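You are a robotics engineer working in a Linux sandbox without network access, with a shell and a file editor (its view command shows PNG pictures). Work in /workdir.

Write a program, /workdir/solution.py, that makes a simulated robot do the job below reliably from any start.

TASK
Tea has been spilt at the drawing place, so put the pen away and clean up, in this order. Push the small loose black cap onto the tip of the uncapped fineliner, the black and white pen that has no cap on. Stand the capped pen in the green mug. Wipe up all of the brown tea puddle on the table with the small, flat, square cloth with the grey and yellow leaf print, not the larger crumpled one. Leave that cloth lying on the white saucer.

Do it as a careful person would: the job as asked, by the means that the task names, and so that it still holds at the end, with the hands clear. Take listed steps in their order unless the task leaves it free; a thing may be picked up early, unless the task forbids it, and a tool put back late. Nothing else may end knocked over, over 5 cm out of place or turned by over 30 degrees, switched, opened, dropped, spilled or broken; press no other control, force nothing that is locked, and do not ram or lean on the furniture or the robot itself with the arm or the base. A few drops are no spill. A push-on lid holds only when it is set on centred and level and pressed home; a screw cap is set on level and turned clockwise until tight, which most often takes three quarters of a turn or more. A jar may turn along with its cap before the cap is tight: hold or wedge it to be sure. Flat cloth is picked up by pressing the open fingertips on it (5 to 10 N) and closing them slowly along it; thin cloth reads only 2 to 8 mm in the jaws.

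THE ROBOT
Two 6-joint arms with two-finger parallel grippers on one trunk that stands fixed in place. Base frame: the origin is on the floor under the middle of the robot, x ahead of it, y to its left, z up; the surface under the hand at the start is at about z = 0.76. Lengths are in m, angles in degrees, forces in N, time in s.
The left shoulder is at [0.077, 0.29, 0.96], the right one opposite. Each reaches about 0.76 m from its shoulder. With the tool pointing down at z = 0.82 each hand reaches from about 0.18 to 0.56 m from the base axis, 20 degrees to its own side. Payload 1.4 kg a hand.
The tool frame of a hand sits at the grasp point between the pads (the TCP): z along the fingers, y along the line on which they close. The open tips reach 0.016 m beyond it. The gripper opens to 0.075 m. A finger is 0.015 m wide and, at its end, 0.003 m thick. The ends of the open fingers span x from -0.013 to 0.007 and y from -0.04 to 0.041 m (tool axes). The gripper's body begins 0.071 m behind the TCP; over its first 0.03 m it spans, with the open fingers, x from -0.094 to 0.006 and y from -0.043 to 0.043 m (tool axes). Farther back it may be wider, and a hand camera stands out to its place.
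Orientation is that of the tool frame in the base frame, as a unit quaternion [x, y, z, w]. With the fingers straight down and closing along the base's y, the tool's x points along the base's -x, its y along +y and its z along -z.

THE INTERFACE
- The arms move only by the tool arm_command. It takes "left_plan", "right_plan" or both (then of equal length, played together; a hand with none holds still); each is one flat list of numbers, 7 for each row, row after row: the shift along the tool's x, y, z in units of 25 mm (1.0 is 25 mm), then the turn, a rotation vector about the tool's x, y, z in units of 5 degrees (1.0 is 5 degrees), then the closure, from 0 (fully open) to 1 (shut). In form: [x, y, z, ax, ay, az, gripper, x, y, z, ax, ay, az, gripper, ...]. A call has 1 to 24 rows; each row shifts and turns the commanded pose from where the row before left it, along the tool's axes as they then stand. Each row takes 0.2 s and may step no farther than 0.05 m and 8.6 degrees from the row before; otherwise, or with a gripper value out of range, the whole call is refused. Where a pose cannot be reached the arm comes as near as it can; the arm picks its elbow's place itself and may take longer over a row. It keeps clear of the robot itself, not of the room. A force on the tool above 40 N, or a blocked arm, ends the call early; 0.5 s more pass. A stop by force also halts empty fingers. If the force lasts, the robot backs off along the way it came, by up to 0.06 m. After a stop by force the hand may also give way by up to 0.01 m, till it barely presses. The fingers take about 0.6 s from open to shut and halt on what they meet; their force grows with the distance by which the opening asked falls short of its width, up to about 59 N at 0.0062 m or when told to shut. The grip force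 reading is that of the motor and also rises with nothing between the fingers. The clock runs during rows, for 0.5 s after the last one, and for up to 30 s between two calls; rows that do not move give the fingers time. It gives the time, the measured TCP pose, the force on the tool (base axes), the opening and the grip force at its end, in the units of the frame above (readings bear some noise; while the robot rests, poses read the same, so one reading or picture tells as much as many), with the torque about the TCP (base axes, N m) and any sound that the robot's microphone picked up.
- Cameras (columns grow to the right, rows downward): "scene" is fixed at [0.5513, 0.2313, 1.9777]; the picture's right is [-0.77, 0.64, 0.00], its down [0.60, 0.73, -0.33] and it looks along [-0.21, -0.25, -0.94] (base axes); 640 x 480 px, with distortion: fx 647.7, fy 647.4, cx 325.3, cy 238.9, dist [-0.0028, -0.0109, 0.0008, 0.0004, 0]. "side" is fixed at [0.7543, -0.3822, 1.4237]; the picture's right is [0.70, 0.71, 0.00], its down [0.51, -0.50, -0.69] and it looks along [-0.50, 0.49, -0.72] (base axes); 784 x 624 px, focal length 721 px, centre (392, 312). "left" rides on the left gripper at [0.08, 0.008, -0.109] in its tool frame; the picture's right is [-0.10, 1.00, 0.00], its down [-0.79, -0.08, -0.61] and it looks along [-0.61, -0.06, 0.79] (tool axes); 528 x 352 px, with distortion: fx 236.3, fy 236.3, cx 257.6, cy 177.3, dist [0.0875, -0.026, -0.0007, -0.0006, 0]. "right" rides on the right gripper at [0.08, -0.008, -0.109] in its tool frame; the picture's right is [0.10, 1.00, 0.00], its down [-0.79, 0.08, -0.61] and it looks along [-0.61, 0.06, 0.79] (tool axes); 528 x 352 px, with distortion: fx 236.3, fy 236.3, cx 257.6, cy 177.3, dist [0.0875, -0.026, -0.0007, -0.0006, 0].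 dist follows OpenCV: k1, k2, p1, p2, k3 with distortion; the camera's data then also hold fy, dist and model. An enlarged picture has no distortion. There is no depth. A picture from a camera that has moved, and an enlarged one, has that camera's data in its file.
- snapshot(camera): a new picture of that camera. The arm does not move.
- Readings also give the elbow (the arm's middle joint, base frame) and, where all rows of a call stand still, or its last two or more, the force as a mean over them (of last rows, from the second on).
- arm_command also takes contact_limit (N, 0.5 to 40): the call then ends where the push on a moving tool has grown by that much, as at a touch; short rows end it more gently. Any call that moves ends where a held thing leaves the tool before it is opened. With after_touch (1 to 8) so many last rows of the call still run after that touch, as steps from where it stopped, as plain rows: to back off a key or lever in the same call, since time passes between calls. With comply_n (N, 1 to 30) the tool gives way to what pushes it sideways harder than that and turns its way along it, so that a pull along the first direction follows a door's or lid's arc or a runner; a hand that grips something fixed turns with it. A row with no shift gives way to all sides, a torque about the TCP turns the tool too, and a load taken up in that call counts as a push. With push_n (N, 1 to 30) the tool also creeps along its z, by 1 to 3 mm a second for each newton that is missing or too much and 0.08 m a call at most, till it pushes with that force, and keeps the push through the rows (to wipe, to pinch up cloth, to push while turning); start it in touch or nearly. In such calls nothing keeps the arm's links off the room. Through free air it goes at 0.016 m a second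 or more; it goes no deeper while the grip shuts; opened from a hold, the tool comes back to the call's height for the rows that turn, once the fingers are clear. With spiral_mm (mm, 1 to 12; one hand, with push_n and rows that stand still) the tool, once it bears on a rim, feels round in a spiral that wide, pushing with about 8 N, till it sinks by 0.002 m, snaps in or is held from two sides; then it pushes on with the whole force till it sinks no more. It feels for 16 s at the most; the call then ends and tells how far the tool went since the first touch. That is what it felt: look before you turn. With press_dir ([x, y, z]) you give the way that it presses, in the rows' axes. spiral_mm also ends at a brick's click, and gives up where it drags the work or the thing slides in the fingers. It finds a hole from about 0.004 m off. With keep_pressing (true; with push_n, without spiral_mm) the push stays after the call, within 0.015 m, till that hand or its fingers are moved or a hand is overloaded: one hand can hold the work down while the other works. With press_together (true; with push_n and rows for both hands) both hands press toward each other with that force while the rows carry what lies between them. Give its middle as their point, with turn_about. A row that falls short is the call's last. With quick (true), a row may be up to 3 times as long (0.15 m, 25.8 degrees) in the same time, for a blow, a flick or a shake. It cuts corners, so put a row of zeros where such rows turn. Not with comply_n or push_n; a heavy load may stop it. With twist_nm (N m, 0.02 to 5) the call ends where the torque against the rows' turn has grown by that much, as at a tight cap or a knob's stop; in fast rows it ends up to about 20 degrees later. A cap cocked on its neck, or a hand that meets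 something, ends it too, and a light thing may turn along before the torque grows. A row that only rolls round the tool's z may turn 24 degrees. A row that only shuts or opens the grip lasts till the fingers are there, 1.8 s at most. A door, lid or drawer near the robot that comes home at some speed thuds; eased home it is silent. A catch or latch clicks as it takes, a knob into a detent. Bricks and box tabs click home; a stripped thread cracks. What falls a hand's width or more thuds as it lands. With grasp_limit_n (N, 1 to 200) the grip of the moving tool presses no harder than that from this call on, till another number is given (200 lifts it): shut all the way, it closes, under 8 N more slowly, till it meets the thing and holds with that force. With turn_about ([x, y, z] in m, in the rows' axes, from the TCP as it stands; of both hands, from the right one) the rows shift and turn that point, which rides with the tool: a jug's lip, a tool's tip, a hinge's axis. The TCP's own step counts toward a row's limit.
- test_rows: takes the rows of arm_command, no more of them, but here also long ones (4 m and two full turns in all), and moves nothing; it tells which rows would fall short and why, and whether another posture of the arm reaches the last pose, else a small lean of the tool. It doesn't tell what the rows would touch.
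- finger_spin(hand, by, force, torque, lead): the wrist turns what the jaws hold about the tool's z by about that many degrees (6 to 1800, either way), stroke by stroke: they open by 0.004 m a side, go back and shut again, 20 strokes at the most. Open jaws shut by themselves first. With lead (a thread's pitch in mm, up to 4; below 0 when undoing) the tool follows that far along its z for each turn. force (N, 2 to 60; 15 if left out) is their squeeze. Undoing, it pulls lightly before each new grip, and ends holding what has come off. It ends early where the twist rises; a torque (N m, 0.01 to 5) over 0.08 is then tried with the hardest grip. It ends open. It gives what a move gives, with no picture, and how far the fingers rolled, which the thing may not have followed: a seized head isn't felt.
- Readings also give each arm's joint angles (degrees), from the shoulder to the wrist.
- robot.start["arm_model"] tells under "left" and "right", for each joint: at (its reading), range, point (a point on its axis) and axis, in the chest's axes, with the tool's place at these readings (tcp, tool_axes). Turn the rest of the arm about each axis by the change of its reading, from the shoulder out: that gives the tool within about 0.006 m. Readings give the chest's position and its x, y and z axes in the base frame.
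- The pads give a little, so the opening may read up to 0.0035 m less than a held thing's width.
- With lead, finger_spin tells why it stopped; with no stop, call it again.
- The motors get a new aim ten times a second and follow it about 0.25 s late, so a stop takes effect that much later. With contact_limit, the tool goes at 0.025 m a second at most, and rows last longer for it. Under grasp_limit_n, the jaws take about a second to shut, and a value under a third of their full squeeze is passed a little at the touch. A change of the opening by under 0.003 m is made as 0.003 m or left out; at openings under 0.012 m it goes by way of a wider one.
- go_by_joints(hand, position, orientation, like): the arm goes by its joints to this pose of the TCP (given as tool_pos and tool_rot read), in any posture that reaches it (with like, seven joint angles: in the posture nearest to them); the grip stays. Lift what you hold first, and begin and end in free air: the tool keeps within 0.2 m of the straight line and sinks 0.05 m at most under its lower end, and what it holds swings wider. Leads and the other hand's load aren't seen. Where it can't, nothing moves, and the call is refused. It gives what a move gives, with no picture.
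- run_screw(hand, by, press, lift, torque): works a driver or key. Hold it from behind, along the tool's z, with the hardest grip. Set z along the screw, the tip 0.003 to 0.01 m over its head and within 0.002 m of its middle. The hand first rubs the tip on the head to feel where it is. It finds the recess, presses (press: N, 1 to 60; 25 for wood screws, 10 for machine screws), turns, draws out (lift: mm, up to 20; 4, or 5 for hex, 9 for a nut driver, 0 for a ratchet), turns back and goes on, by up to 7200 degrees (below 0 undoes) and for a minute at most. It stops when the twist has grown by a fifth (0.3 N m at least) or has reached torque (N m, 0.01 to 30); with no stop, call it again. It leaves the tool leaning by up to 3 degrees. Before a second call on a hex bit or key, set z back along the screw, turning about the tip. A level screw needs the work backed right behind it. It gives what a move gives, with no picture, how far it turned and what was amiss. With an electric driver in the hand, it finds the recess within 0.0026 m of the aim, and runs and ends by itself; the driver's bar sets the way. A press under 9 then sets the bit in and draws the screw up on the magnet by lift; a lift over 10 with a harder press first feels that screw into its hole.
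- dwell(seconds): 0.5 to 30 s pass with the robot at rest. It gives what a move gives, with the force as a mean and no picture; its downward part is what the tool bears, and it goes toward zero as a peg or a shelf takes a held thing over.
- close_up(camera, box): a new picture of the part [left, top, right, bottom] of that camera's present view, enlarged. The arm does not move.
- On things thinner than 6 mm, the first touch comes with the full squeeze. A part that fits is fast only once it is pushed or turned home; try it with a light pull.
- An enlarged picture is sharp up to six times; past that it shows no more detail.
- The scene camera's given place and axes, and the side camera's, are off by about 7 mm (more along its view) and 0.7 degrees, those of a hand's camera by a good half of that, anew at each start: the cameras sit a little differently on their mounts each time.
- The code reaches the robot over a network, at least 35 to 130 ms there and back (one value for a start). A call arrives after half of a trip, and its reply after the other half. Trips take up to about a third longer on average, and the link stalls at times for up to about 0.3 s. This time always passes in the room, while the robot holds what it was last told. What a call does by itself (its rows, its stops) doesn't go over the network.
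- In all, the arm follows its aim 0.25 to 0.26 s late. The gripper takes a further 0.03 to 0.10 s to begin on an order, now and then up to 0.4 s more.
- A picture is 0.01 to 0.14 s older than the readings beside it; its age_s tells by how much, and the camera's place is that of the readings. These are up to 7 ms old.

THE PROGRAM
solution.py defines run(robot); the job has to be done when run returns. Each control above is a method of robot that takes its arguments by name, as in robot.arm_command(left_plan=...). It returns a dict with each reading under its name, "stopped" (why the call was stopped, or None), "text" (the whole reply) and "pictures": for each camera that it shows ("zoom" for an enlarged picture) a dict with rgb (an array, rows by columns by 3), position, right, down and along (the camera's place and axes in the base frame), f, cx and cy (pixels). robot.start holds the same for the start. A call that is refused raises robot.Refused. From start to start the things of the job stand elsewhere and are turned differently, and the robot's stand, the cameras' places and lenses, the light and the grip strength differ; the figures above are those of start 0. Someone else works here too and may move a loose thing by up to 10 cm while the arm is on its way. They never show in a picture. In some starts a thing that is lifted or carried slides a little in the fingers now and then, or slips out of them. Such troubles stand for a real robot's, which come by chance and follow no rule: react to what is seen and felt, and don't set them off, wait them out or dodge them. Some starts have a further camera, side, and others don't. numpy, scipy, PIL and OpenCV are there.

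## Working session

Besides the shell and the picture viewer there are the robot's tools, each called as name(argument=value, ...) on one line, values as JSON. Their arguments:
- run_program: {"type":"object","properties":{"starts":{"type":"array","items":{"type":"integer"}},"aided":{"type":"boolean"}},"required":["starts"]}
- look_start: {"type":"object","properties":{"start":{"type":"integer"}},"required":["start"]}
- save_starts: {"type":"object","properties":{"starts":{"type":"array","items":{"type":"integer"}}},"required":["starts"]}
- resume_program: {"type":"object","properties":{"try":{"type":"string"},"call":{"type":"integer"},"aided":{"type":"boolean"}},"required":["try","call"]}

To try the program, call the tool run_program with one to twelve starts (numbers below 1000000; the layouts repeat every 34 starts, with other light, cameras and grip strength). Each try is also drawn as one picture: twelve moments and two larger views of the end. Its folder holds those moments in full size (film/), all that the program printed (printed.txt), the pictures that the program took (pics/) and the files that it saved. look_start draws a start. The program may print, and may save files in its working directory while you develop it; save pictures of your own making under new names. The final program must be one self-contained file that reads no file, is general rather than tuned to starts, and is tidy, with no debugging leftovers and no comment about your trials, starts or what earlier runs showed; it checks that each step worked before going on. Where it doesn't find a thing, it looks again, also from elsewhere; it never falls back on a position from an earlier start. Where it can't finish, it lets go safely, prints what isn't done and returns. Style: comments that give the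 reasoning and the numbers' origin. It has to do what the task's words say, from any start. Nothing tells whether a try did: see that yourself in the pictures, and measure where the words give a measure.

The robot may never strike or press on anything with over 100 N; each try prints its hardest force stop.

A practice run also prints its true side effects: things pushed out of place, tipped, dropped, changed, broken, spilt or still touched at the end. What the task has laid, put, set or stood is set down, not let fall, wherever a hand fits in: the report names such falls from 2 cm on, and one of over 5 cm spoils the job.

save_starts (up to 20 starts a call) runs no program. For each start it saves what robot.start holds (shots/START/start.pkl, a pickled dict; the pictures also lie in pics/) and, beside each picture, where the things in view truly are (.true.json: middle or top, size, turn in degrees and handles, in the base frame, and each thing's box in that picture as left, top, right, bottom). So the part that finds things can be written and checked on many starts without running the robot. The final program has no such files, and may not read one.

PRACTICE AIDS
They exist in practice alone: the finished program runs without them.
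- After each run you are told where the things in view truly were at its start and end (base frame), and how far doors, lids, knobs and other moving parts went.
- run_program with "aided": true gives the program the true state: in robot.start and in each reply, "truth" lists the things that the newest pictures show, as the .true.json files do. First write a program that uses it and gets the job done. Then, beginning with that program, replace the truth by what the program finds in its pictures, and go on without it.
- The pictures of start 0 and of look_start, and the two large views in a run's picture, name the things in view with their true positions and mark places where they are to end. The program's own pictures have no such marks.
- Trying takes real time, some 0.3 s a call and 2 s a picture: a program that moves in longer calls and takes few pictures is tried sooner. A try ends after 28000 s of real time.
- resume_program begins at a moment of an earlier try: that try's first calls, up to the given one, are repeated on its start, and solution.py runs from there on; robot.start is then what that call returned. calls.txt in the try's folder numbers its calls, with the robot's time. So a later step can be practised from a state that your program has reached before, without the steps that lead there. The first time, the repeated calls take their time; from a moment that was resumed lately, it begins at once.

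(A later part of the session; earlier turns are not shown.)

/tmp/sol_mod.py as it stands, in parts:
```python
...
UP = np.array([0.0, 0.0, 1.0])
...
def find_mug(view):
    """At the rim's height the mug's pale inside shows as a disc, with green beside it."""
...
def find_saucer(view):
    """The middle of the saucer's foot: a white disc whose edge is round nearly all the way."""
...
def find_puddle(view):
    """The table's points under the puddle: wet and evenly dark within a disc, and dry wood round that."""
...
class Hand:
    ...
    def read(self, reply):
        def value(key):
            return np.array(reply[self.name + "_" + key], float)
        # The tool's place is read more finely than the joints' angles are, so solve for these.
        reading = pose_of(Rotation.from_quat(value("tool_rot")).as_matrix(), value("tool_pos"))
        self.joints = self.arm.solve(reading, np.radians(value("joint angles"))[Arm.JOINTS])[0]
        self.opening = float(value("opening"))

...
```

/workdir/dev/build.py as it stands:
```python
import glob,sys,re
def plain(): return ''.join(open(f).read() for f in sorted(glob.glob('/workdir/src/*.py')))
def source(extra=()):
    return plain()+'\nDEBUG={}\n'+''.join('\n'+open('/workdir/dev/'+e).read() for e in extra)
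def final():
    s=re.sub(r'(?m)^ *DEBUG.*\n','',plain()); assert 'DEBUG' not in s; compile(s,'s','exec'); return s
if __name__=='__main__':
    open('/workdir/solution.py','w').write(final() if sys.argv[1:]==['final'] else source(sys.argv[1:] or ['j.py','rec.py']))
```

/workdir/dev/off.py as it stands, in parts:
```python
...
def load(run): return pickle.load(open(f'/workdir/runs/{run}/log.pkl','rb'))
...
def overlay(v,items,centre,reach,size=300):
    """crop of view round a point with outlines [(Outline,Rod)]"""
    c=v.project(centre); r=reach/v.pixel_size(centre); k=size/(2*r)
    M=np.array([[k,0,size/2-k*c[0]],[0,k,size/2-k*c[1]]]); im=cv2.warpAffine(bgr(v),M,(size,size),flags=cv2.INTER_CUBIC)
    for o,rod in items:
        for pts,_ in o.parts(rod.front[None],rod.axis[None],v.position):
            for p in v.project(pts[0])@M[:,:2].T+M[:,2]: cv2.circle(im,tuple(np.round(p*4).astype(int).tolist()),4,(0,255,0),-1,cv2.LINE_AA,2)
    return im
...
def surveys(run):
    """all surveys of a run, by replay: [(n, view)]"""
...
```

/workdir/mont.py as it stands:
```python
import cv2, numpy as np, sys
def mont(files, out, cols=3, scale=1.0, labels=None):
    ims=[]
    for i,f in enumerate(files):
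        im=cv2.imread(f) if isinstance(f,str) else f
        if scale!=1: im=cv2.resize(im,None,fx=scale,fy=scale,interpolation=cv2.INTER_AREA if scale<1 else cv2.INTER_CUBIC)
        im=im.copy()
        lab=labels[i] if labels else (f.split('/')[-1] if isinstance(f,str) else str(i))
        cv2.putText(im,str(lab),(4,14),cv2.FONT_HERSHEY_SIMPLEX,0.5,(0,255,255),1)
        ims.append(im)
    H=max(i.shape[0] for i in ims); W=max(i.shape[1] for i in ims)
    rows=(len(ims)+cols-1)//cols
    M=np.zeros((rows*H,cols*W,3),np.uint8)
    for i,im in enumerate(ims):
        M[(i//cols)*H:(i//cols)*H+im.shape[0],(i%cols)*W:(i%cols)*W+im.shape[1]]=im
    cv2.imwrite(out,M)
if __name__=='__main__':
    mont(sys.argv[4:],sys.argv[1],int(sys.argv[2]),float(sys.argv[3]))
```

run_program(starts=[347,348,349,350,351,352,355,359,362,370,371,372])

```text
start 347: the program ran to its end; ended at 256 s after 147 calls; force stops 0; side effects: none; picture: runs/025_start347/film.png
truly, at the start (base frame, m): 0.5 mm fineliner pen middle [0.466, 0.034, 0.765], turned -99.0 degrees; leaf print cloth middle [0.492, 0.113, 0.763], its own corners [[0.447, 0.165, 0.762], [0.442, 0.155, 0.766], [0.538, 0.156, 0.766], [0.543, 0.154, 0.762]], 55% lying open; saucer middle [0.379, -0.23, 0.769], turned 122.0 degrees; mug middle [0.545, -0.285, 0.807], turned 58.0 degrees; pen cap middle [0.389, -0.05, 0.779], turned -90.0 degrees; pressed seed head middle [0.394, 0.345, 0.773], turned -90.0 degrees; pressed dandelion middle [0.448, 0.357, 0.773], turned -90.0 degrees; mobile phone middle [0.447, 0.453, 0.764], turned -89.0 degrees; pressed rock rose middle [0.373, 0.256, 0.773], turned -90.0 degrees; pressed dandelion leaf middle [0.421, 0.285, 0.773], turned -90.0 degrees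; magnifying glass middle [0.45, -0.479, 0.764], turned -90.0 degrees; 0.3 mm fineliner pen middle [0.465, 0.54, 0.765], turned -101.0 degrees; blotting board middle [0.454, 0.288, 0.772], turned -90.0 degrees; flower press board middle [0.446, 0.281, 0.766], turned -91.0 degrees; magnifying glass middle [0.5, 0.508, 0.764], turned -5.0 degrees; pressed cranesbill middle [0.393, 0.226, 0.773], turned -90.0 degrees
truly, at the end (base frame, m): 0.5 mm fineliner pen middle [0.523, -0.308, 0.824], turned -59.0 degrees; mug top [0.536, -0.3, 0.767], turned 58.0 degrees; leaf print cloth middle [0.375, -0.228, 0.778], its own corners [[0.34, -0.221, 0.772], [0.346, -0.203, 0.773], [0.423, -0.195, 0.781], [0.412, -0.202, 0.773]], 28% lying open; saucer middle [0.379, -0.23, 0.769], turned 122.0 degrees; mobile phone middle [0.447, 0.453, 0.764], turned -89.0 degrees; pressed seed head middle [0.394, 0.345, 0.773], turned -90.0 degrees; magnifying glass middle [0.45, -0.479, 0.764], turned -90.0 degrees; pressed dandelion middle [0.448, 0.357, 0.773], turned -90.0 degrees; pressed rock rose middle [0.373, 0.256, 0.773], turned -90.0 degrees; pen cap middle [0.505, -0.325, 0.875], turned -62.0 degrees; pressed dandelion leaf middle [0.421, 0.285, 0.773], turned -90.0 degrees; blotting board middle [0.454, 0.288, 0.772], turned -90.0 degrees; flower press board middle [0.446, 0.281, 0.766], turned -91.0 degrees; pressed cranesbill middle [0.393, 0.226, 0.773], turned -90.0 degrees; pencil middle [0.539, -0.65, 0.764], turned -90.0 degrees; pressed daisy middle [0.523, 0.333, 0.774], turned -90.0 degrees
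truly, parts that move: ink pad lid turns from 0 (shut) to 170 (open) degrees: -0 at the start, -0 to -0 on the way, -0 at the end
Not done: nothing
[147 255s] tea [398, 0] cpu 38

start 348: the program ran to its end; ended at 271 s after 156 calls; force stops 0; side effects: none; picture: runs/025_start348/film.png
truly, at the start (base frame, m): 0.5 mm fineliner pen middle [0.466, 0.134, 0.765], turned -99.0 degrees; mug top [0.555, -0.184, 0.767], turned -120.0 degrees; leaf print cloth middle [0.492, 0.213, 0.763], its own corners [[0.447, 0.265, 0.762], [0.442, 0.255, 0.766], [0.538, 0.256, 0.766], [0.543, 0.254, 0.762]], 55% lying open; saucer middle [0.379, -0.107, 0.769], turned 126.0 degrees; pressed seed head middle [0.394, 0.445, 0.773], turned -90.0 degrees; pen cap middle [0.389, 0.05, 0.779], turned -90.0 degrees; pressed rock rose middle [0.373, 0.356, 0.773], turned -90.0 degrees; pressed dandelion middle [0.447, 0.457, 0.773], turned -90.0 degrees; pressed dandelion leaf middle [0.421, 0.385, 0.773], turned -90.0 degrees; pressed cranesbill middle [0.393, 0.326, 0.773], turned -90.0 degrees; mobile phone middle [0.447, 0.553, 0.764], turned -89.0 degrees; blotting board middle [0.454, 0.388, 0.772], turned -90.0 degrees; flower press board middle [0.446, 0.381, 0.766], turned -91.0 degrees; mug middle [0.546, -0.2, 0.807], turned -120.0 degrees; 0.3 mm fineliner pen middle [0.465, 0.64, 0.765], turned -101.0 degrees; pressed daisy middle [0.523, 0.434, 0.774], turned -90.0 degrees
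truly, at the end (base frame, m): 0.5 mm fineliner pen middle [0.553, -0.195, 0.821], turned -35.0 degrees; mug top [0.555, -0.184, 0.767], turned -120.0 degrees; leaf print cloth middle [0.374, -0.106, 0.782], its own corners [[0.381, -0.075, 0.767], [0.355, -0.063, 0.776], [0.417, -0.117, 0.771], [0.413, -0.106, 0.767]], 23% lying open; saucer middle [0.379, -0.107, 0.769], turned 126.0 degrees; pressed seed head middle [0.394, 0.445, 0.773], turned -90.0 degrees; pressed rock rose middle [0.373, 0.356, 0.773], turned -90.0 degrees; pressed dandelion middle [0.447, 0.457, 0.773], turned -90.0 degrees; mobile phone middle [0.447, 0.553, 0.764], turned -89.0 degrees; pressed dandelion leaf middle [0.421, 0.385, 0.773], turned -90.0 degrees; pressed cranesbill middle [0.393, 0.326, 0.773], turned -90.0 degrees; blotting board middle [0.454, 0.388, 0.772], turned -90.0 degrees; flower press board middle [0.446, 0.381, 0.766], turned -91.0 degrees; 0.3 mm fineliner pen middle [0.465, 0.64, 0.765], turned -101.0 degrees; magnifying glass middle [0.45, -0.379, 0.764], turned -90.0 degrees; magnifying glass middle [0.5, 0.608, 0.764], turned -5.0 degrees; pencil middle [0.539, -0.55, 0.764], turned -90.0 degrees
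truly, parts that move: ink pad lid turns from 0 (shut) to 170 (open) degrees: -0 at the start, -0 to -0 on the way, -0 at the end
Not done: nothing
[156 270s] tea [53, 0] cpu 36

start 349: the program ran to its end; ended at 249 s after 140 calls; force stops 0; side effects: none; picture: runs/025_start349/film.png
truly, at the start (base frame, m): 0.5 mm fineliner pen middle [0.466, 0.084, 0.765], turned -99.0 degrees; mug top [0.539, -0.223, 0.767], turned 97.0 degrees; leaf print cloth middle [0.492, 0.163, 0.763], its own corners [[0.447, 0.215, 0.762], [0.442, 0.205, 0.766], [0.538, 0.206, 0.766], [0.543, 0.204, 0.762]], 55% lying open; saucer middle [0.374, -0.28, 0.769], turned -101.0 degrees; mug middle [0.537, -0.205, 0.807], turned 97.0 degrees; pen cap middle [0.389, 0.0, 0.779], turned -90.0 degrees; pressed cranesbill middle [0.393, 0.276, 0.773], turned -90.0 degrees; pressed rock rose middle [0.373, 0.306, 0.773], turned -90.0 degrees; magnifying glass middle [0.45, -0.429, 0.764], turned -90.0 degrees; pressed dandelion leaf middle [0.421, 0.335, 0.773], turned -90.0 degrees; flower press board middle [0.446, 0.331, 0.766], turned -91.0 degrees; pressed flowering sprig middle [0.493, 0.288, 0.773], turned -90.0 degrees; blotting board middle [0.454, 0.338, 0.772], turned -90.0 degrees; pressed seed head middle [0.394, 0.395, 0.773], turned -90.0 degrees; round glass cup middle [0.607, 0.214, 0.794], turned -48.0 degrees; rubber stamp middle [0.67, -0.12, 0.799], turned -90.0 degrees
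truly, at the end (base frame, m): 0.5 mm fineliner pen middle [0.529, -0.234, 0.824], turned -65.0 degrees; mug top [0.539, -0.223, 0.767], turned 97.0 degrees; leaf print cloth middle [0.373, -0.281, 0.779], its own corners [[0.392, -0.251, 0.767], [0.377, -0.245, 0.767], [0.43, -0.294, 0.78], [0.425, -0.283, 0.777]], 26% lying open; saucer middle [0.374, -0.28, 0.769], turned -101.0 degrees; pressed seed head middle [0.394, 0.395, 0.773], turned -90.0 degrees; mobile phone middle [0.447, 0.503, 0.764], turned -89.0 degrees; pressed dandelion middle [0.447, 0.407, 0.773], turned -90.0 degrees; 0.3 mm fineliner pen middle [0.465, 0.59, 0.765], turned -101.0 degrees; pressed rock rose middle [0.373, 0.306, 0.773], turned -90.0 degrees; magnifying glass middle [0.45, -0.429, 0.764], turned -90.0 degrees; magnifying glass middle [0.5, 0.558, 0.764], turned -5.0 degrees; pressed dandelion leaf middle [0.421, 0.335, 0.773], turned -90.0 degrees; blotting board middle [0.454, 0.338, 0.772], turned -90.0 degrees; pencil middle [0.491, 0.596, 0.764], turned 79.0 degrees; flower press board middle [0.446, 0.331, 0.766], turned -91.0 degrees; pressed cranesbill middle [0.393, 0.276, 0.773], turned -90.0 degrees
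truly, parts that move: phone side button slides from 0 (shut) to 1 (open) mm: -0 at the start, -0 to -0 on the way, -0 at the end; ink pad lid turns from 0 (shut) to 170 (open) degrees: -0 at the start, -0 to -0 on the way, -0 at the end
Not done: nothing
[140 248s] tea [0, 0] cpu 36

start 350: the program ran to its end; ended at 248 s after 153 calls; force stops 0; side effects: none; picture: runs/025_start350/film.png
truly, at the start (base frame, m): 0.5 mm fineliner pen middle [0.466, 0.084, 0.765], turned -99.0 degrees; mug top [0.55, -0.2, 0.767], turned -90.0 degrees; leaf print cloth middle [0.492, 0.163, 0.763], its own corners [[0.447, 0.215, 0.762], [0.442, 0.205, 0.766], [0.538, 0.206, 0.766], [0.543, 0.204, 0.762]], 55% lying open; saucer middle [0.407, -0.282, 0.769], turned -79.0 degrees; pressed seed head middle [0.394, 0.395, 0.773], turned -90.0 degrees; pressed rock rose middle [0.373, 0.306, 0.773], turned -90.0 degrees; pressed dandelion middle [0.447, 0.407, 0.773], turned -90.0 degrees; mobile phone middle [0.447, 0.503, 0.764], turned -89.0 degrees; pressed dandelion leaf middle [0.421, 0.335, 0.773], turned -90.0 degrees; mug middle [0.55, -0.218, 0.807], turned -90.0 degrees; blotting board middle [0.454, 0.338, 0.772], turned -90.0 degrees; pen cap middle [0.389, 0.0, 0.779], turned -90.0 degrees; flower press board middle [0.446, 0.331, 0.766], turned -91.0 degrees; pressed cranesbill middle [0.393, 0.276, 0.773], turned -90.0 degrees; 0.3 mm fineliner pen middle [0.465, 0.59, 0.765], turned -101.0 degrees; magnifying glass middle [0.45, -0.429, 0.764], turned -90.0 degrees
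truly, at the end (base frame, m): 0.5 mm fineliner pen middle [0.538, -0.211, 0.824], turned -132.0 degrees; mug top [0.55, -0.2, 0.767], turned -90.0 degrees; leaf print cloth middle [0.407, -0.281, 0.78], its own corners [[0.405, -0.274, 0.767], [0.407, -0.248, 0.767], [0.469, -0.271, 0.781], [0.469, -0.28, 0.779]], 28% lying open; saucer middle [0.407, -0.282, 0.769], turned -79.0 degrees; pressed seed head middle [0.394, 0.395, 0.773], turned -90.0 degrees; mobile phone middle [0.447, 0.503, 0.764], turned -89.0 degrees; pressed dandelion middle [0.447, 0.407, 0.773], turned -90.0 degrees; magnifying glass middle [0.45, -0.429, 0.764], turned -90.0 degrees; pressed rock rose middle [0.373, 0.306, 0.773], turned -90.0 degrees; pressed dandelion leaf middle [0.421, 0.335, 0.773], turned -90.0 degrees; blotting board middle [0.454, 0.338, 0.772], turned -90.0 degrees; flower press board middle [0.446, 0.331, 0.766], turned -91.0 degrees; pressed cranesbill middle [0.393, 0.276, 0.773], turned -90.0 degrees; pencil middle [0.539, -0.6, 0.764], turned -90.0 degrees; pressed daisy middle [0.523, 0.384, 0.774], turned -90.0 degrees; pressed flowering sprig middle [0.493, 0.288, 0.773], turned -90.0 degrees
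truly, parts that move: ink pad lid turns from 0 (shut) to 170 (open) degrees: -0 at the start, -0 to -0 on the way, -0 at the end
Not done: nothing
[153 247s] tea [98, 0] cpu 37

start 351: the program ran to its end; ended at 278 s after 157 calls; force stops 0; side effects: none; picture: runs/025_start351/film.png
truly, at the start (base frame, m): 0.5 mm fineliner pen middle [0.416, 0.034, 0.765], turned -99.0 degrees; mug top [0.479, -0.3, 0.767], turned -65.0 degrees; leaf print cloth middle [0.442, 0.113, 0.763], its own corners [[0.397, 0.165, 0.762], [0.392, 0.155, 0.766], [0.488, 0.156, 0.766], [0.493, 0.154, 0.762]], 55% lying open; saucer middle [0.321, -0.204, 0.769], turned -121.0 degrees; mug middle [0.486, -0.316, 0.807], turned -65.0 degrees; pressed seed head middle [0.344, 0.345, 0.773], turned -90.0 degrees; pen cap middle [0.339, -0.05, 0.779], turned -90.0 degrees; pressed dandelion middle [0.398, 0.357, 0.773], turned -90.0 degrees; mobile phone middle [0.397, 0.453, 0.764], turned -89.0 degrees; pressed dandelion leaf middle [0.371, 0.285, 0.773], turned -90.0 degrees; pressed rock rose middle [0.323, 0.256, 0.773], turned -90.0 degrees; blotting board middle [0.404, 0.288, 0.772], turned -90.0 degrees; 0.3 mm fineliner pen middle [0.415, 0.54, 0.765], turned -101.0 degrees; flower press board middle [0.396, 0.281, 0.766], turned -91.0 degrees; magnifying glass middle [0.45, 0.508, 0.764], turned -5.0 degrees; pressed daisy middle [0.473, 0.334, 0.774], turned -90.0 degrees
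truly, at the end (base frame, m): 0.5 mm fineliner pen middle [0.47, -0.308, 0.822], turned -46.0 degrees; mug top [0.479, -0.3, 0.767], turned -65.0 degrees; leaf print cloth middle [0.322, -0.208, 0.783], its own corners [[0.321, -0.181, 0.766], [0.313, -0.162, 0.775], [0.364, -0.227, 0.777], [0.36, -0.22, 0.773]], 20% lying open; saucer middle [0.321, -0.204, 0.769], turned -121.0 degrees; magnifying glass middle [0.4, -0.479, 0.764], turned -90.0 degrees; 0.3 mm fineliner pen middle [0.415, 0.54, 0.765], turned -101.0 degrees; mobile phone middle [0.397, 0.453, 0.764], turned -89.0 degrees; pressed seed head middle [0.344, 0.345, 0.773], turned -90.0 degrees; magnifying glass middle [0.45, 0.508, 0.764], turned -5.0 degrees; pencil middle [0.441, 0.545, 0.764], turned 79.0 degrees; pen cap middle [0.45, -0.328, 0.871], turned -72.0 degrees; pressed dandelion middle [0.398, 0.357, 0.773], turned -90.0 degrees; pen cap middle [0.471, 0.529, 0.766], turned -101.0 degrees; lavender sketch middle [0.444, 0.648, 0.76], its own corners [[0.366, 0.74, 0.76], [0.336, 0.595, 0.76], [0.522, 0.556, 0.76], [0.552, 0.701, 0.76]], 100% lying open; pressed rock rose middle [0.323, 0.256, 0.773], turned -90.0 degrees; pressed dandelion leaf middle [0.371, 0.285, 0.773], turned -90.0 degrees
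truly, parts that move: phone side button slides from 0 (shut) to 1 (open) mm: -0 at the start, -0 to -0 on the way, -0 at the end; ink pad lid turns from 0 (shut) to 170 (open) degrees: -0 at the start, -0 to -0 on the way, -0 at the end
Not done: nothing
[157 275s] tea [76, 0] cpu 40

start 352: the program ran to its end; ended at 254 s after 140 calls; force stops 0; side effects: none; picture: runs/025_start352/film.png
truly, at the start (base frame, m): 0.5 mm fineliner pen middle [0.366, 0.134, 0.765], turned -99.0 degrees; mug top [0.45, -0.15, 0.767], turned -90.0 degrees; leaf print cloth middle [0.392, 0.213, 0.763], its own corners [[0.347, 0.265, 0.762], [0.342, 0.255, 0.766], [0.438, 0.256, 0.766], [0.443, 0.254, 0.762]], 55% lying open; saucer middle [0.3, -0.235, 0.769], turned -113.0 degrees; mug middle [0.45, -0.168, 0.807], turned -90.0 degrees; pen cap middle [0.289, 0.05, 0.779], turned -90.0 degrees; magnifying glass middle [0.35, -0.379, 0.764], turned -90.0 degrees; pressed cranesbill middle [0.293, 0.326, 0.773], turned -90.0 degrees; round glass cup middle [0.507, 0.264, 0.794], turned -48.0 degrees; pad of herb labels middle [0.56, -0.22, 0.764], turned -90.0 degrees; lemongrass bunch middle [0.542, 0.199, 0.875], turned -90.0 degrees; pressed flowering sprig middle [0.393, 0.338, 0.773], turned -90.0 degrees; pressed rock rose middle [0.273, 0.356, 0.773], turned -90.0 degrees; rubber stamp middle [0.57, -0.07, 0.799], turned -90.0 degrees; lemongrass vase middle [0.572, 0.172, 0.796], turned -90.0 degrees; flower press board middle [0.346, 0.381, 0.766], turned -91.0 degrees
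truly, at the end (base frame, m): 0.5 mm fineliner pen middle [0.443, -0.162, 0.823], turned -33.0 degrees; mug top [0.45, -0.15, 0.767], turned -90.0 degrees; leaf print cloth middle [0.299, -0.236, 0.781], its own corners [[0.306, -0.209, 0.767], [0.302, -0.184, 0.78], [0.338, -0.256, 0.773], [0.333, -0.252, 0.767]], 24% lying open; saucer middle [0.3, -0.235, 0.769], turned -113.0 degrees; pressed seed head middle [0.294, 0.445, 0.773], turned -90.0 degrees; pressed dandelion middle [0.348, 0.457, 0.773], turned -90.0 degrees; mobile phone middle [0.347, 0.553, 0.764], turned -89.0 degrees; pressed rock rose middle [0.273, 0.356, 0.773], turned -90.0 degrees; pressed dandelion leaf middle [0.321, 0.385, 0.773], turned -90.0 degrees; blotting board middle [0.354, 0.388, 0.772], turned -90.0 degrees; flower press board middle [0.346, 0.381, 0.766], turned -91.0 degrees; 0.3 mm fineliner pen middle [0.365, 0.64, 0.765], turned -101.0 degrees; pressed cranesbill middle [0.293, 0.326, 0.773], turned -90.0 degrees; magnifying glass middle [0.4, 0.608, 0.764], turned -5.0 degrees; pressed daisy middle [0.423, 0.434, 0.774], turned -90.0 degrees; magnifying glass middle [0.35, -0.379, 0.764], turned -90.0 degrees
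truly, parts that move: phone side button slides from 0 (shut) to 1 (open) mm: -0 at the start, -0 to -0 on the way, -0 at the end; ink pad lid turns from 0 (shut) to 170 (open) degrees: -0 at the start, -0 to -0 on the way, -0 at the end
Not done: nothing
[140 253s] tea [0, 0] cpu 38

start 355: the program ran to its end; ended at 274 s after 143 calls; force stops 0; side effects: none; picture: runs/025_start355/film.png
truly, at the start (base frame, m): 0.5 mm fineliner pen middle [0.366, 0.134, 0.765], turned -99.0 degrees; mug top [0.458, -0.233, 0.767], turned 95.0 degrees; leaf print cloth middle [0.392, 0.213, 0.763], its own corners [[0.347, 0.265, 0.762], [0.342, 0.255, 0.766], [0.438, 0.256, 0.766], [0.443, 0.254, 0.762]], 55% lying open; saucer middle [0.317, -0.129, 0.769], turned -176.0 degrees; pen cap middle [0.289, 0.05, 0.779], turned -90.0 degrees; pressed cranesbill middle [0.293, 0.326, 0.773], turned -90.0 degrees; mug middle [0.456, -0.215, 0.807], turned 95.0 degrees; pressed rock rose middle [0.273, 0.356, 0.773], turned -90.0 degrees; round glass cup middle [0.507, 0.264, 0.794], turned -48.0 degrees; pressed flowering sprig middle [0.393, 0.338, 0.773], turned -90.0 degrees; lemongrass bunch middle [0.542, 0.199, 0.875], turned -90.0 degrees; pressed dandelion leaf middle [0.321, 0.385, 0.773], turned -90.0 degrees; flower press board middle [0.346, 0.381, 0.766], turned -91.0 degrees; blotting board middle [0.354, 0.388, 0.772], turned -90.0 degrees; lemongrass vase middle [0.572, 0.172, 0.796], turned -90.0 degrees; magnifying glass middle [0.35, -0.379, 0.764], turned -90.0 degrees
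truly, at the end (base frame, m): 0.5 mm fineliner pen middle [0.451, -0.245, 0.823], turned -66.0 degrees; mug top [0.458, -0.233, 0.767], turned 95.0 degrees; leaf print cloth middle [0.317, -0.127, 0.782], its own corners [[0.308, -0.079, 0.776], [0.322, -0.075, 0.778], [0.355, -0.134, 0.771], [0.326, -0.149, 0.769]], 22% lying open; saucer middle [0.317, -0.129, 0.769], turned -176.0 degrees; pressed seed head middle [0.294, 0.445, 0.773], turned -90.0 degrees; mobile phone middle [0.347, 0.553, 0.764], turned -89.0 degrees; pressed dandelion middle [0.348, 0.457, 0.773], turned -90.0 degrees; pressed rock rose middle [0.273, 0.356, 0.773], turned -90.0 degrees; pressed dandelion leaf middle [0.321, 0.385, 0.773], turned -90.0 degrees; blotting board middle [0.354, 0.388, 0.772], turned -90.0 degrees; magnifying glass middle [0.4, 0.608, 0.764], turned -5.0 degrees; flower press board middle [0.346, 0.381, 0.766], turned -91.0 degrees; pressed cranesbill middle [0.293, 0.326, 0.773], turned -90.0 degrees; pressed daisy middle [0.423, 0.434, 0.774], turned -90.0 degrees; magnifying glass middle [0.35, -0.379, 0.764], turned -90.0 degrees; pen cap middle [0.421, 0.629, 0.766], turned -101.0 degrees
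truly, parts that move: phone side button slides from 0 (shut) to 1 (open) mm: -0 at the start, -0 to -0 on the way, -0 at the end; ink pad lid turns from 0 (shut) to 170 (open) degrees: -0 at the start, -0 to -0 on the way, -0 at the end
Not done: nothing
[143 272s] tea [14, 0] cpu 39

start 359: the program ran to its end; ended at 265 s after 146 calls; force stops 0; side effects: none; picture: runs/025_start359/film.png
truly, at the start (base frame, m): 0.5 mm fineliner pen middle [0.416, 0.034, 0.765], turned -99.0 degrees; leaf print cloth middle [0.442, 0.113, 0.763], its own corners [[0.397, 0.165, 0.762], [0.392, 0.155, 0.766], [0.488, 0.156, 0.766], [0.493, 0.154, 0.762]], 55% lying open; saucer middle [0.338, -0.21, 0.769], turned -132.0 degrees; pressed seed head middle [0.344, 0.345, 0.773], turned -90.0 degrees; mug middle [0.489, -0.227, 0.807], turned 76.0 degrees; pressed dandelion middle [0.398, 0.357, 0.773], turned -90.0 degrees; mobile phone middle [0.397, 0.453, 0.764], turned -89.0 degrees; pen cap middle [0.339, -0.05, 0.779], turned -90.0 degrees; pressed dandelion leaf middle [0.371, 0.285, 0.773], turned -90.0 degrees; pressed rock rose middle [0.323, 0.256, 0.773], turned -90.0 degrees; blotting board middle [0.404, 0.288, 0.772], turned -90.0 degrees; 0.3 mm fineliner pen middle [0.415, 0.54, 0.765], turned -101.0 degrees; flower press board middle [0.396, 0.281, 0.766], turned -91.0 degrees; magnifying glass middle [0.45, 0.508, 0.764], turned -5.0 degrees; pressed daisy middle [0.473, 0.334, 0.774], turned -90.0 degrees; pressed cranesbill middle [0.343, 0.226, 0.773], turned -90.0 degrees
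truly, at the end (base frame, m): 0.5 mm fineliner pen middle [0.477, -0.254, 0.822], turned -62.0 degrees; mug top [0.485, -0.244, 0.767], turned 76.0 degrees; leaf print cloth middle [0.337, -0.211, 0.781], its own corners [[0.334, -0.179, 0.767], [0.339, -0.16, 0.776], [0.379, -0.225, 0.775], [0.358, -0.223, 0.77]], 24% lying open; saucer middle [0.338, -0.21, 0.769], turned -132.0 degrees; 0.3 mm fineliner pen middle [0.415, 0.54, 0.765], turned -101.0 degrees; mobile phone middle [0.397, 0.453, 0.764], turned -89.0 degrees; magnifying glass middle [0.4, -0.479, 0.764], turned -90.0 degrees; pressed seed head middle [0.344, 0.345, 0.773], turned -90.0 degrees; magnifying glass middle [0.45, 0.508, 0.764], turned -5.0 degrees; pencil middle [0.441, 0.545, 0.764], turned 79.0 degrees; pressed dandelion middle [0.398, 0.357, 0.773], turned -90.0 degrees; pen cap middle [0.471, 0.529, 0.766], turned -101.0 degrees; lavender sketch middle [0.444, 0.648, 0.76], its own corners [[0.366, 0.74, 0.76], [0.336, 0.595, 0.76], [0.522, 0.556, 0.76], [0.552, 0.701, 0.76]], 100% lying open; pressed rock rose middle [0.323, 0.256, 0.773], turned -90.0 degrees; pressed dandelion leaf middle [0.371, 0.285, 0.773], turned -90.0 degrees; blotting board middle [0.404, 0.288, 0.772], turned -90.0 degrees
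truly, parts that move: ink pad lid turns from 0 (shut) to 170 (open) degrees: -0 at the start, -0 to -0 on the way, -0 at the end
Not done: nothing
[146 263s] tea [0, 0] cpu 38

start 362: the program ran to its end; ended at 266 s after 143 calls; force stops 0; side effects: none; picture: runs/025_start362/film.png
truly, at the start (base frame, m): 0.5 mm fineliner pen middle [0.416, 0.084, 0.765], turned -99.0 degrees; mug top [0.49, -0.326, 0.767], turned 69.0 degrees; leaf print cloth middle [0.442, 0.163, 0.763], its own corners [[0.397, 0.215, 0.762], [0.392, 0.205, 0.766], [0.488, 0.206, 0.766], [0.493, 0.204, 0.762]], 55% lying open; saucer middle [0.321, -0.115, 0.769], turned 35.0 degrees; pen cap middle [0.339, 0.0, 0.779], turned -90.0 degrees; pressed cranesbill middle [0.343, 0.276, 0.773], turned -90.0 degrees; mug middle [0.497, -0.309, 0.807], turned 69.0 degrees; pressed rock rose middle [0.323, 0.306, 0.773], turned -90.0 degrees; pressed flowering sprig middle [0.443, 0.288, 0.773], turned -90.0 degrees; pressed dandelion leaf middle [0.371, 0.335, 0.773], turned -90.0 degrees; flower press board middle [0.396, 0.331, 0.766], turned -91.0 degrees; magnifying glass middle [0.4, -0.429, 0.764], turned -90.0 degrees; blotting board middle [0.404, 0.338, 0.772], turned -90.0 degrees; round glass cup middle [0.557, 0.214, 0.794], turned -48.0 degrees; lemongrass bunch middle [0.592, 0.149, 0.875], turned -90.0 degrees; rubber stamp middle [0.62, -0.12, 0.799], turned -90.0 degrees
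truly, at the end (base frame, m): 0.5 mm fineliner pen middle [0.483, -0.339, 0.824], turned -124.0 degrees; mug top [0.49, -0.326, 0.767], turned 69.0 degrees; leaf print cloth middle [0.321, -0.12, 0.777], its own corners [[0.322, -0.078, 0.767], [0.315, -0.074, 0.778], [0.372, -0.106, 0.78], [0.374, -0.114, 0.777]], 28% lying open; saucer middle [0.321, -0.115, 0.769], turned 35.0 degrees; mobile phone middle [0.397, 0.503, 0.764], turned -89.0 degrees; pressed seed head middle [0.344, 0.395, 0.773], turned -90.0 degrees; 0.3 mm fineliner pen middle [0.415, 0.59, 0.765], turned -101.0 degrees; pressed dandelion middle [0.397, 0.407, 0.773], turned -90.0 degrees; magnifying glass middle [0.45, 0.558, 0.764], turned -5.0 degrees; magnifying glass middle [0.4, -0.429, 0.764], turned -90.0 degrees; pencil middle [0.441, 0.596, 0.764], turned 79.0 degrees; pressed rock rose middle [0.323, 0.306, 0.773], turned -90.0 degrees; pen cap middle [0.469, -0.36, 0.875], turned -61.0 degrees; pressed dandelion leaf middle [0.371, 0.335, 0.773], turned -90.0 degrees; pen cap middle [0.471, 0.579, 0.766], turned -101.0 degrees; blotting board middle [0.404, 0.338, 0.772], turned -90.0 degrees
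truly, parts that move: phone side button slides from 0 (shut) to 1 (open) mm: -0 at the start, -0 to -0 on the way, -0 at the end; ink pad lid turns from 0 (shut) to 170 (open) degrees: -0 at the start, -0 to -0 on the way, -0 at the end
Not done: nothing
[143 264s] tea [213, 0] cpu 36

start 370: the program ran to its end; ended at 320 s after 195 calls; force stops 0; side effects: none; picture: runs/025_start370/film.png
truly, at the start (base frame, m): 0.5 mm fineliner pen middle [0.466, 0.134, 0.765], turned -99.0 degrees; mug top [0.55, -0.15, 0.767], turned -90.0 degrees; leaf print cloth middle [0.492, 0.213, 0.763], its own corners [[0.447, 0.265, 0.762], [0.442, 0.255, 0.766], [0.538, 0.256, 0.766], [0.543, 0.254, 0.762]], 55% lying open; saucer middle [0.368, -0.162, 0.769], turned -113.0 degrees; pressed seed head middle [0.394, 0.445, 0.773], turned -90.0 degrees; pen cap middle [0.389, 0.05, 0.779], turned -90.0 degrees; pressed rock rose middle [0.373, 0.356, 0.773], turned -90.0 degrees; pressed dandelion middle [0.448, 0.457, 0.773], turned -90.0 degrees; pressed dandelion leaf middle [0.421, 0.385, 0.773], turned -90.0 degrees; mug middle [0.55, -0.168, 0.807], turned -90.0 degrees; pressed cranesbill middle [0.393, 0.326, 0.773], turned -90.0 degrees; blotting board middle [0.454, 0.388, 0.772], turned -90.0 degrees; flower press board middle [0.446, 0.381, 0.766], turned -91.0 degrees; mobile phone middle [0.447, 0.553, 0.764], turned -89.0 degrees; magnifying glass middle [0.45, -0.379, 0.764], turned -90.0 degrees; pressed daisy middle [0.523, 0.433, 0.774], turned -90.0 degrees
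truly, at the end (base frame, m): 0.5 mm fineliner pen middle [0.539, -0.164, 0.825], turned -35.0 degrees; mug top [0.55, -0.15, 0.767], turned -90.0 degrees; leaf print cloth middle [0.367, -0.16, 0.781], its own corners [[0.365, -0.138, 0.767], [0.364, -0.11, 0.777], [0.406, -0.152, 0.771], [0.4, -0.181, 0.767]], 25% lying open; saucer middle [0.368, -0.162, 0.769], turned -113.0 degrees; pressed seed head middle [0.394, 0.445, 0.773], turned -90.0 degrees; pressed rock rose middle [0.373, 0.356, 0.773], turned -90.0 degrees; pressed dandelion middle [0.448, 0.457, 0.773], turned -90.0 degrees; mobile phone middle [0.447, 0.553, 0.764], turned -89.0 degrees; pressed dandelion leaf middle [0.421, 0.385, 0.773], turned -90.0 degrees; pressed cranesbill middle [0.393, 0.326, 0.773], turned -90.0 degrees; blotting board middle [0.454, 0.388, 0.772], turned -90.0 degrees; flower press board middle [0.446, 0.381, 0.766], turned -91.0 degrees; 0.3 mm fineliner pen middle [0.465, 0.64, 0.765], turned -101.0 degrees; magnifying glass middle [0.45, -0.379, 0.764], turned -90.0 degrees; magnifying glass middle [0.5, 0.608, 0.764], turned -5.0 degrees; pressed daisy middle [0.523, 0.433, 0.774], turned -90.0 degrees
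truly, parts that move: phone side button slides from 0 (shut) to 1 (open) mm: -0 at the start, -0 to -0 on the way, -0 at the end; ink pad lid turns from 0 (shut) to 170 (open) degrees: -0 at the start, -0 to -0 on the way, -0 at the end
[78 102s]   entry failed [ 3.2  1.1 -0.1]
Not done: nothing
[195 318s] tea [84, 0] cpu 43

start 371: the program ran to its end; ended at 260 s after 149 calls; force stops 0; side effects: none; picture: runs/025_start371/film.png
truly, at the start (base frame, m): 0.5 mm fineliner pen middle [0.416, 0.084, 0.765], turned -99.0 degrees; leaf print cloth middle [0.442, 0.163, 0.763], its own corners [[0.397, 0.215, 0.762], [0.392, 0.205, 0.766], [0.488, 0.206, 0.766], [0.493, 0.204, 0.762]], 55% lying open; saucer middle [0.316, -0.17, 0.769], turned 70.0 degrees; mug middle [0.491, -0.25, 0.807], turned 19.0 degrees; pressed seed head middle [0.344, 0.395, 0.773], turned -90.0 degrees; pressed dandelion middle [0.397, 0.407, 0.773], turned -90.0 degrees; pressed rock rose middle [0.323, 0.306, 0.773], turned -90.0 degrees; mobile phone middle [0.397, 0.503, 0.764], turned -89.0 degrees; pressed dandelion leaf middle [0.371, 0.335, 0.773], turned -90.0 degrees; pen cap middle [0.339, 0.0, 0.779], turned -90.0 degrees; blotting board middle [0.404, 0.338, 0.772], turned -90.0 degrees; flower press board middle [0.396, 0.331, 0.766], turned -91.0 degrees; pressed cranesbill middle [0.343, 0.276, 0.773], turned -90.0 degrees; magnifying glass middle [0.4, -0.429, 0.764], turned -90.0 degrees; pressed daisy middle [0.473, 0.384, 0.774], turned -90.0 degrees; 0.3 mm fineliner pen middle [0.415, 0.59, 0.765], turned -101.0 degrees
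truly, at the end (base frame, m): 0.5 mm fineliner pen middle [0.463, -0.265, 0.823], turned -43.0 degrees; mug top [0.474, -0.256, 0.767], turned 19.0 degrees; leaf print cloth middle [0.318, -0.167, 0.78], its own corners [[0.338, -0.146, 0.767], [0.337, -0.124, 0.776], [0.357, -0.184, 0.773], [0.352, -0.18, 0.767]], 24% lying open; saucer middle [0.316, -0.17, 0.769], turned 70.0 degrees; pressed seed head middle [0.344, 0.395, 0.773], turned -90.0 degrees; pressed dandelion middle [0.397, 0.407, 0.773], turned -90.0 degrees; pressed rock rose middle [0.323, 0.306, 0.773], turned -90.0 degrees; magnifying glass middle [0.4, -0.429, 0.764], turned -90.0 degrees; pressed dandelion leaf middle [0.371, 0.335, 0.773], turned -90.0 degrees; blotting board middle [0.404, 0.338, 0.772], turned -90.0 degrees; flower press board middle [0.396, 0.331, 0.766], turned -91.0 degrees; pressed cranesbill middle [0.343, 0.276, 0.773], turned -90.0 degrees; pressed daisy middle [0.473, 0.384, 0.774], turned -90.0 degrees; pencil middle [0.489, -0.6, 0.764], turned -90.0 degrees; pen cap middle [0.446, -0.285, 0.872], turned -68.0 degrees; pressed flowering sprig middle [0.443, 0.288, 0.773], turned -90.0 degrees
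truly, parts that move: ink pad lid turns from 0 (shut) to 170 (open) degrees: -0 at the start, -0 to -0 on the way, -0 at the end
Not done: nothing
[149 259s] tea [189, 0] cpu 37

start 372: the program ran to its end; ended at 263 s after 151 calls; force stops 0; side effects: none; picture: runs/025_start372/film.png
truly, at the start (base frame, m): 0.5 mm fineliner pen middle [0.416, 0.034, 0.765], turned -99.0 degrees; mug top [0.468, -0.272, 0.767], turned 84.0 degrees; leaf print cloth middle [0.442, 0.113, 0.763], its own corners [[0.397, 0.165, 0.762], [0.392, 0.155, 0.766], [0.488, 0.156, 0.766], [0.493, 0.154, 0.762]], 55% lying open; saucer middle [0.317, -0.204, 0.769], turned -60.0 degrees; mug middle [0.47, -0.254, 0.807], turned 84.0 degrees; pressed seed head middle [0.344, 0.345, 0.773], turned -90.0 degrees; pressed dandelion middle [0.398, 0.357, 0.773], turned -90.0 degrees; mobile phone middle [0.397, 0.453, 0.764], turned -89.0 degrees; pen cap middle [0.339, -0.05, 0.779], turned -90.0 degrees; pressed dandelion leaf middle [0.371, 0.285, 0.773], turned -90.0 degrees; pressed rock rose middle [0.323, 0.256, 0.773], turned -90.0 degrees; 0.3 mm fineliner pen middle [0.415, 0.54, 0.765], turned -101.0 degrees; blotting board middle [0.404, 0.288, 0.772], turned -90.0 degrees; magnifying glass middle [0.45, 0.508, 0.764], turned -5.0 degrees; flower press board middle [0.396, 0.281, 0.766], turned -91.0 degrees; pressed daisy middle [0.473, 0.334, 0.774], turned -90.0 degrees
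truly, at the end (base frame, m): 0.5 mm fineliner pen middle [0.459, -0.285, 0.824], turned -55.0 degrees; mug top [0.468, -0.272, 0.767], turned 84.0 degrees; leaf print cloth middle [0.316, -0.204, 0.777], its own corners [[0.307, -0.169, 0.767], [0.307, -0.168, 0.78], [0.369, -0.192, 0.778], [0.362, -0.183, 0.776]], 27% lying open; saucer middle [0.317, -0.204, 0.769], turned -60.0 degrees; magnifying glass middle [0.4, -0.479, 0.764], turned -90.0 degrees; 0.3 mm fineliner pen middle [0.415, 0.54, 0.765], turned -101.0 degrees; mobile phone middle [0.397, 0.453, 0.764], turned -89.0 degrees; pressed seed head middle [0.344, 0.345, 0.773], turned -90.0 degrees; magnifying glass middle [0.45, 0.508, 0.764], turned -5.0 degrees; pressed dandelion middle [0.398, 0.357, 0.773], turned -90.0 degrees; pen cap middle [0.447, -0.307, 0.874], turned -61.0 degrees; pressed rock rose middle [0.323, 0.256, 0.773], turned -90.0 degrees; pressed dandelion leaf middle [0.371, 0.285, 0.773], turned -90.0 degrees; pencil middle [0.489, -0.65, 0.764], turned -90.0 degrees; blotting board middle [0.404, 0.288, 0.772], turned -90.0 degrees; flower press board middle [0.396, 0.281, 0.766], turned -91.0 degrees
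truly, parts that move: ink pad lid turns from 0 (shut) to 170 (open) degrees: -0 at the start, -0 to -0 on the way, -0 at the end
Not done: nothing
[151 262s] tea [0, 0] cpu 38
```

```bash
cd /workdir && cat > dev/ends.py <<'E'
# per run: puddle before / after, mug and saucer at the end
exec(open('/workdir/dev/off.py').read())
ims=[];lab=[]
for run in sorted(r for r in os.listdir('runs') if r[:3] in sys.argv[1:]):
    log=load(run); S=surveys(run); v0,v1=S[0][1],S[-1][1]
    p=find_puddle(v0).mean(0); m=find_mug(v1); s=find_saucer(v0)
    ims+=[overlay(v0,[],p,0.075,190),overlay(v1,[],p,0.075,190),overlay(v1,[],m.foot+0.09*UP,0.085,190),overlay(v1,[],s,0.075,190)]; lab+=[run[-3:],'','','']
mont(ims,'v/a.png',8,labels=lab)
E
python3 dev/ends.py 025
```

```text
(no output)
```

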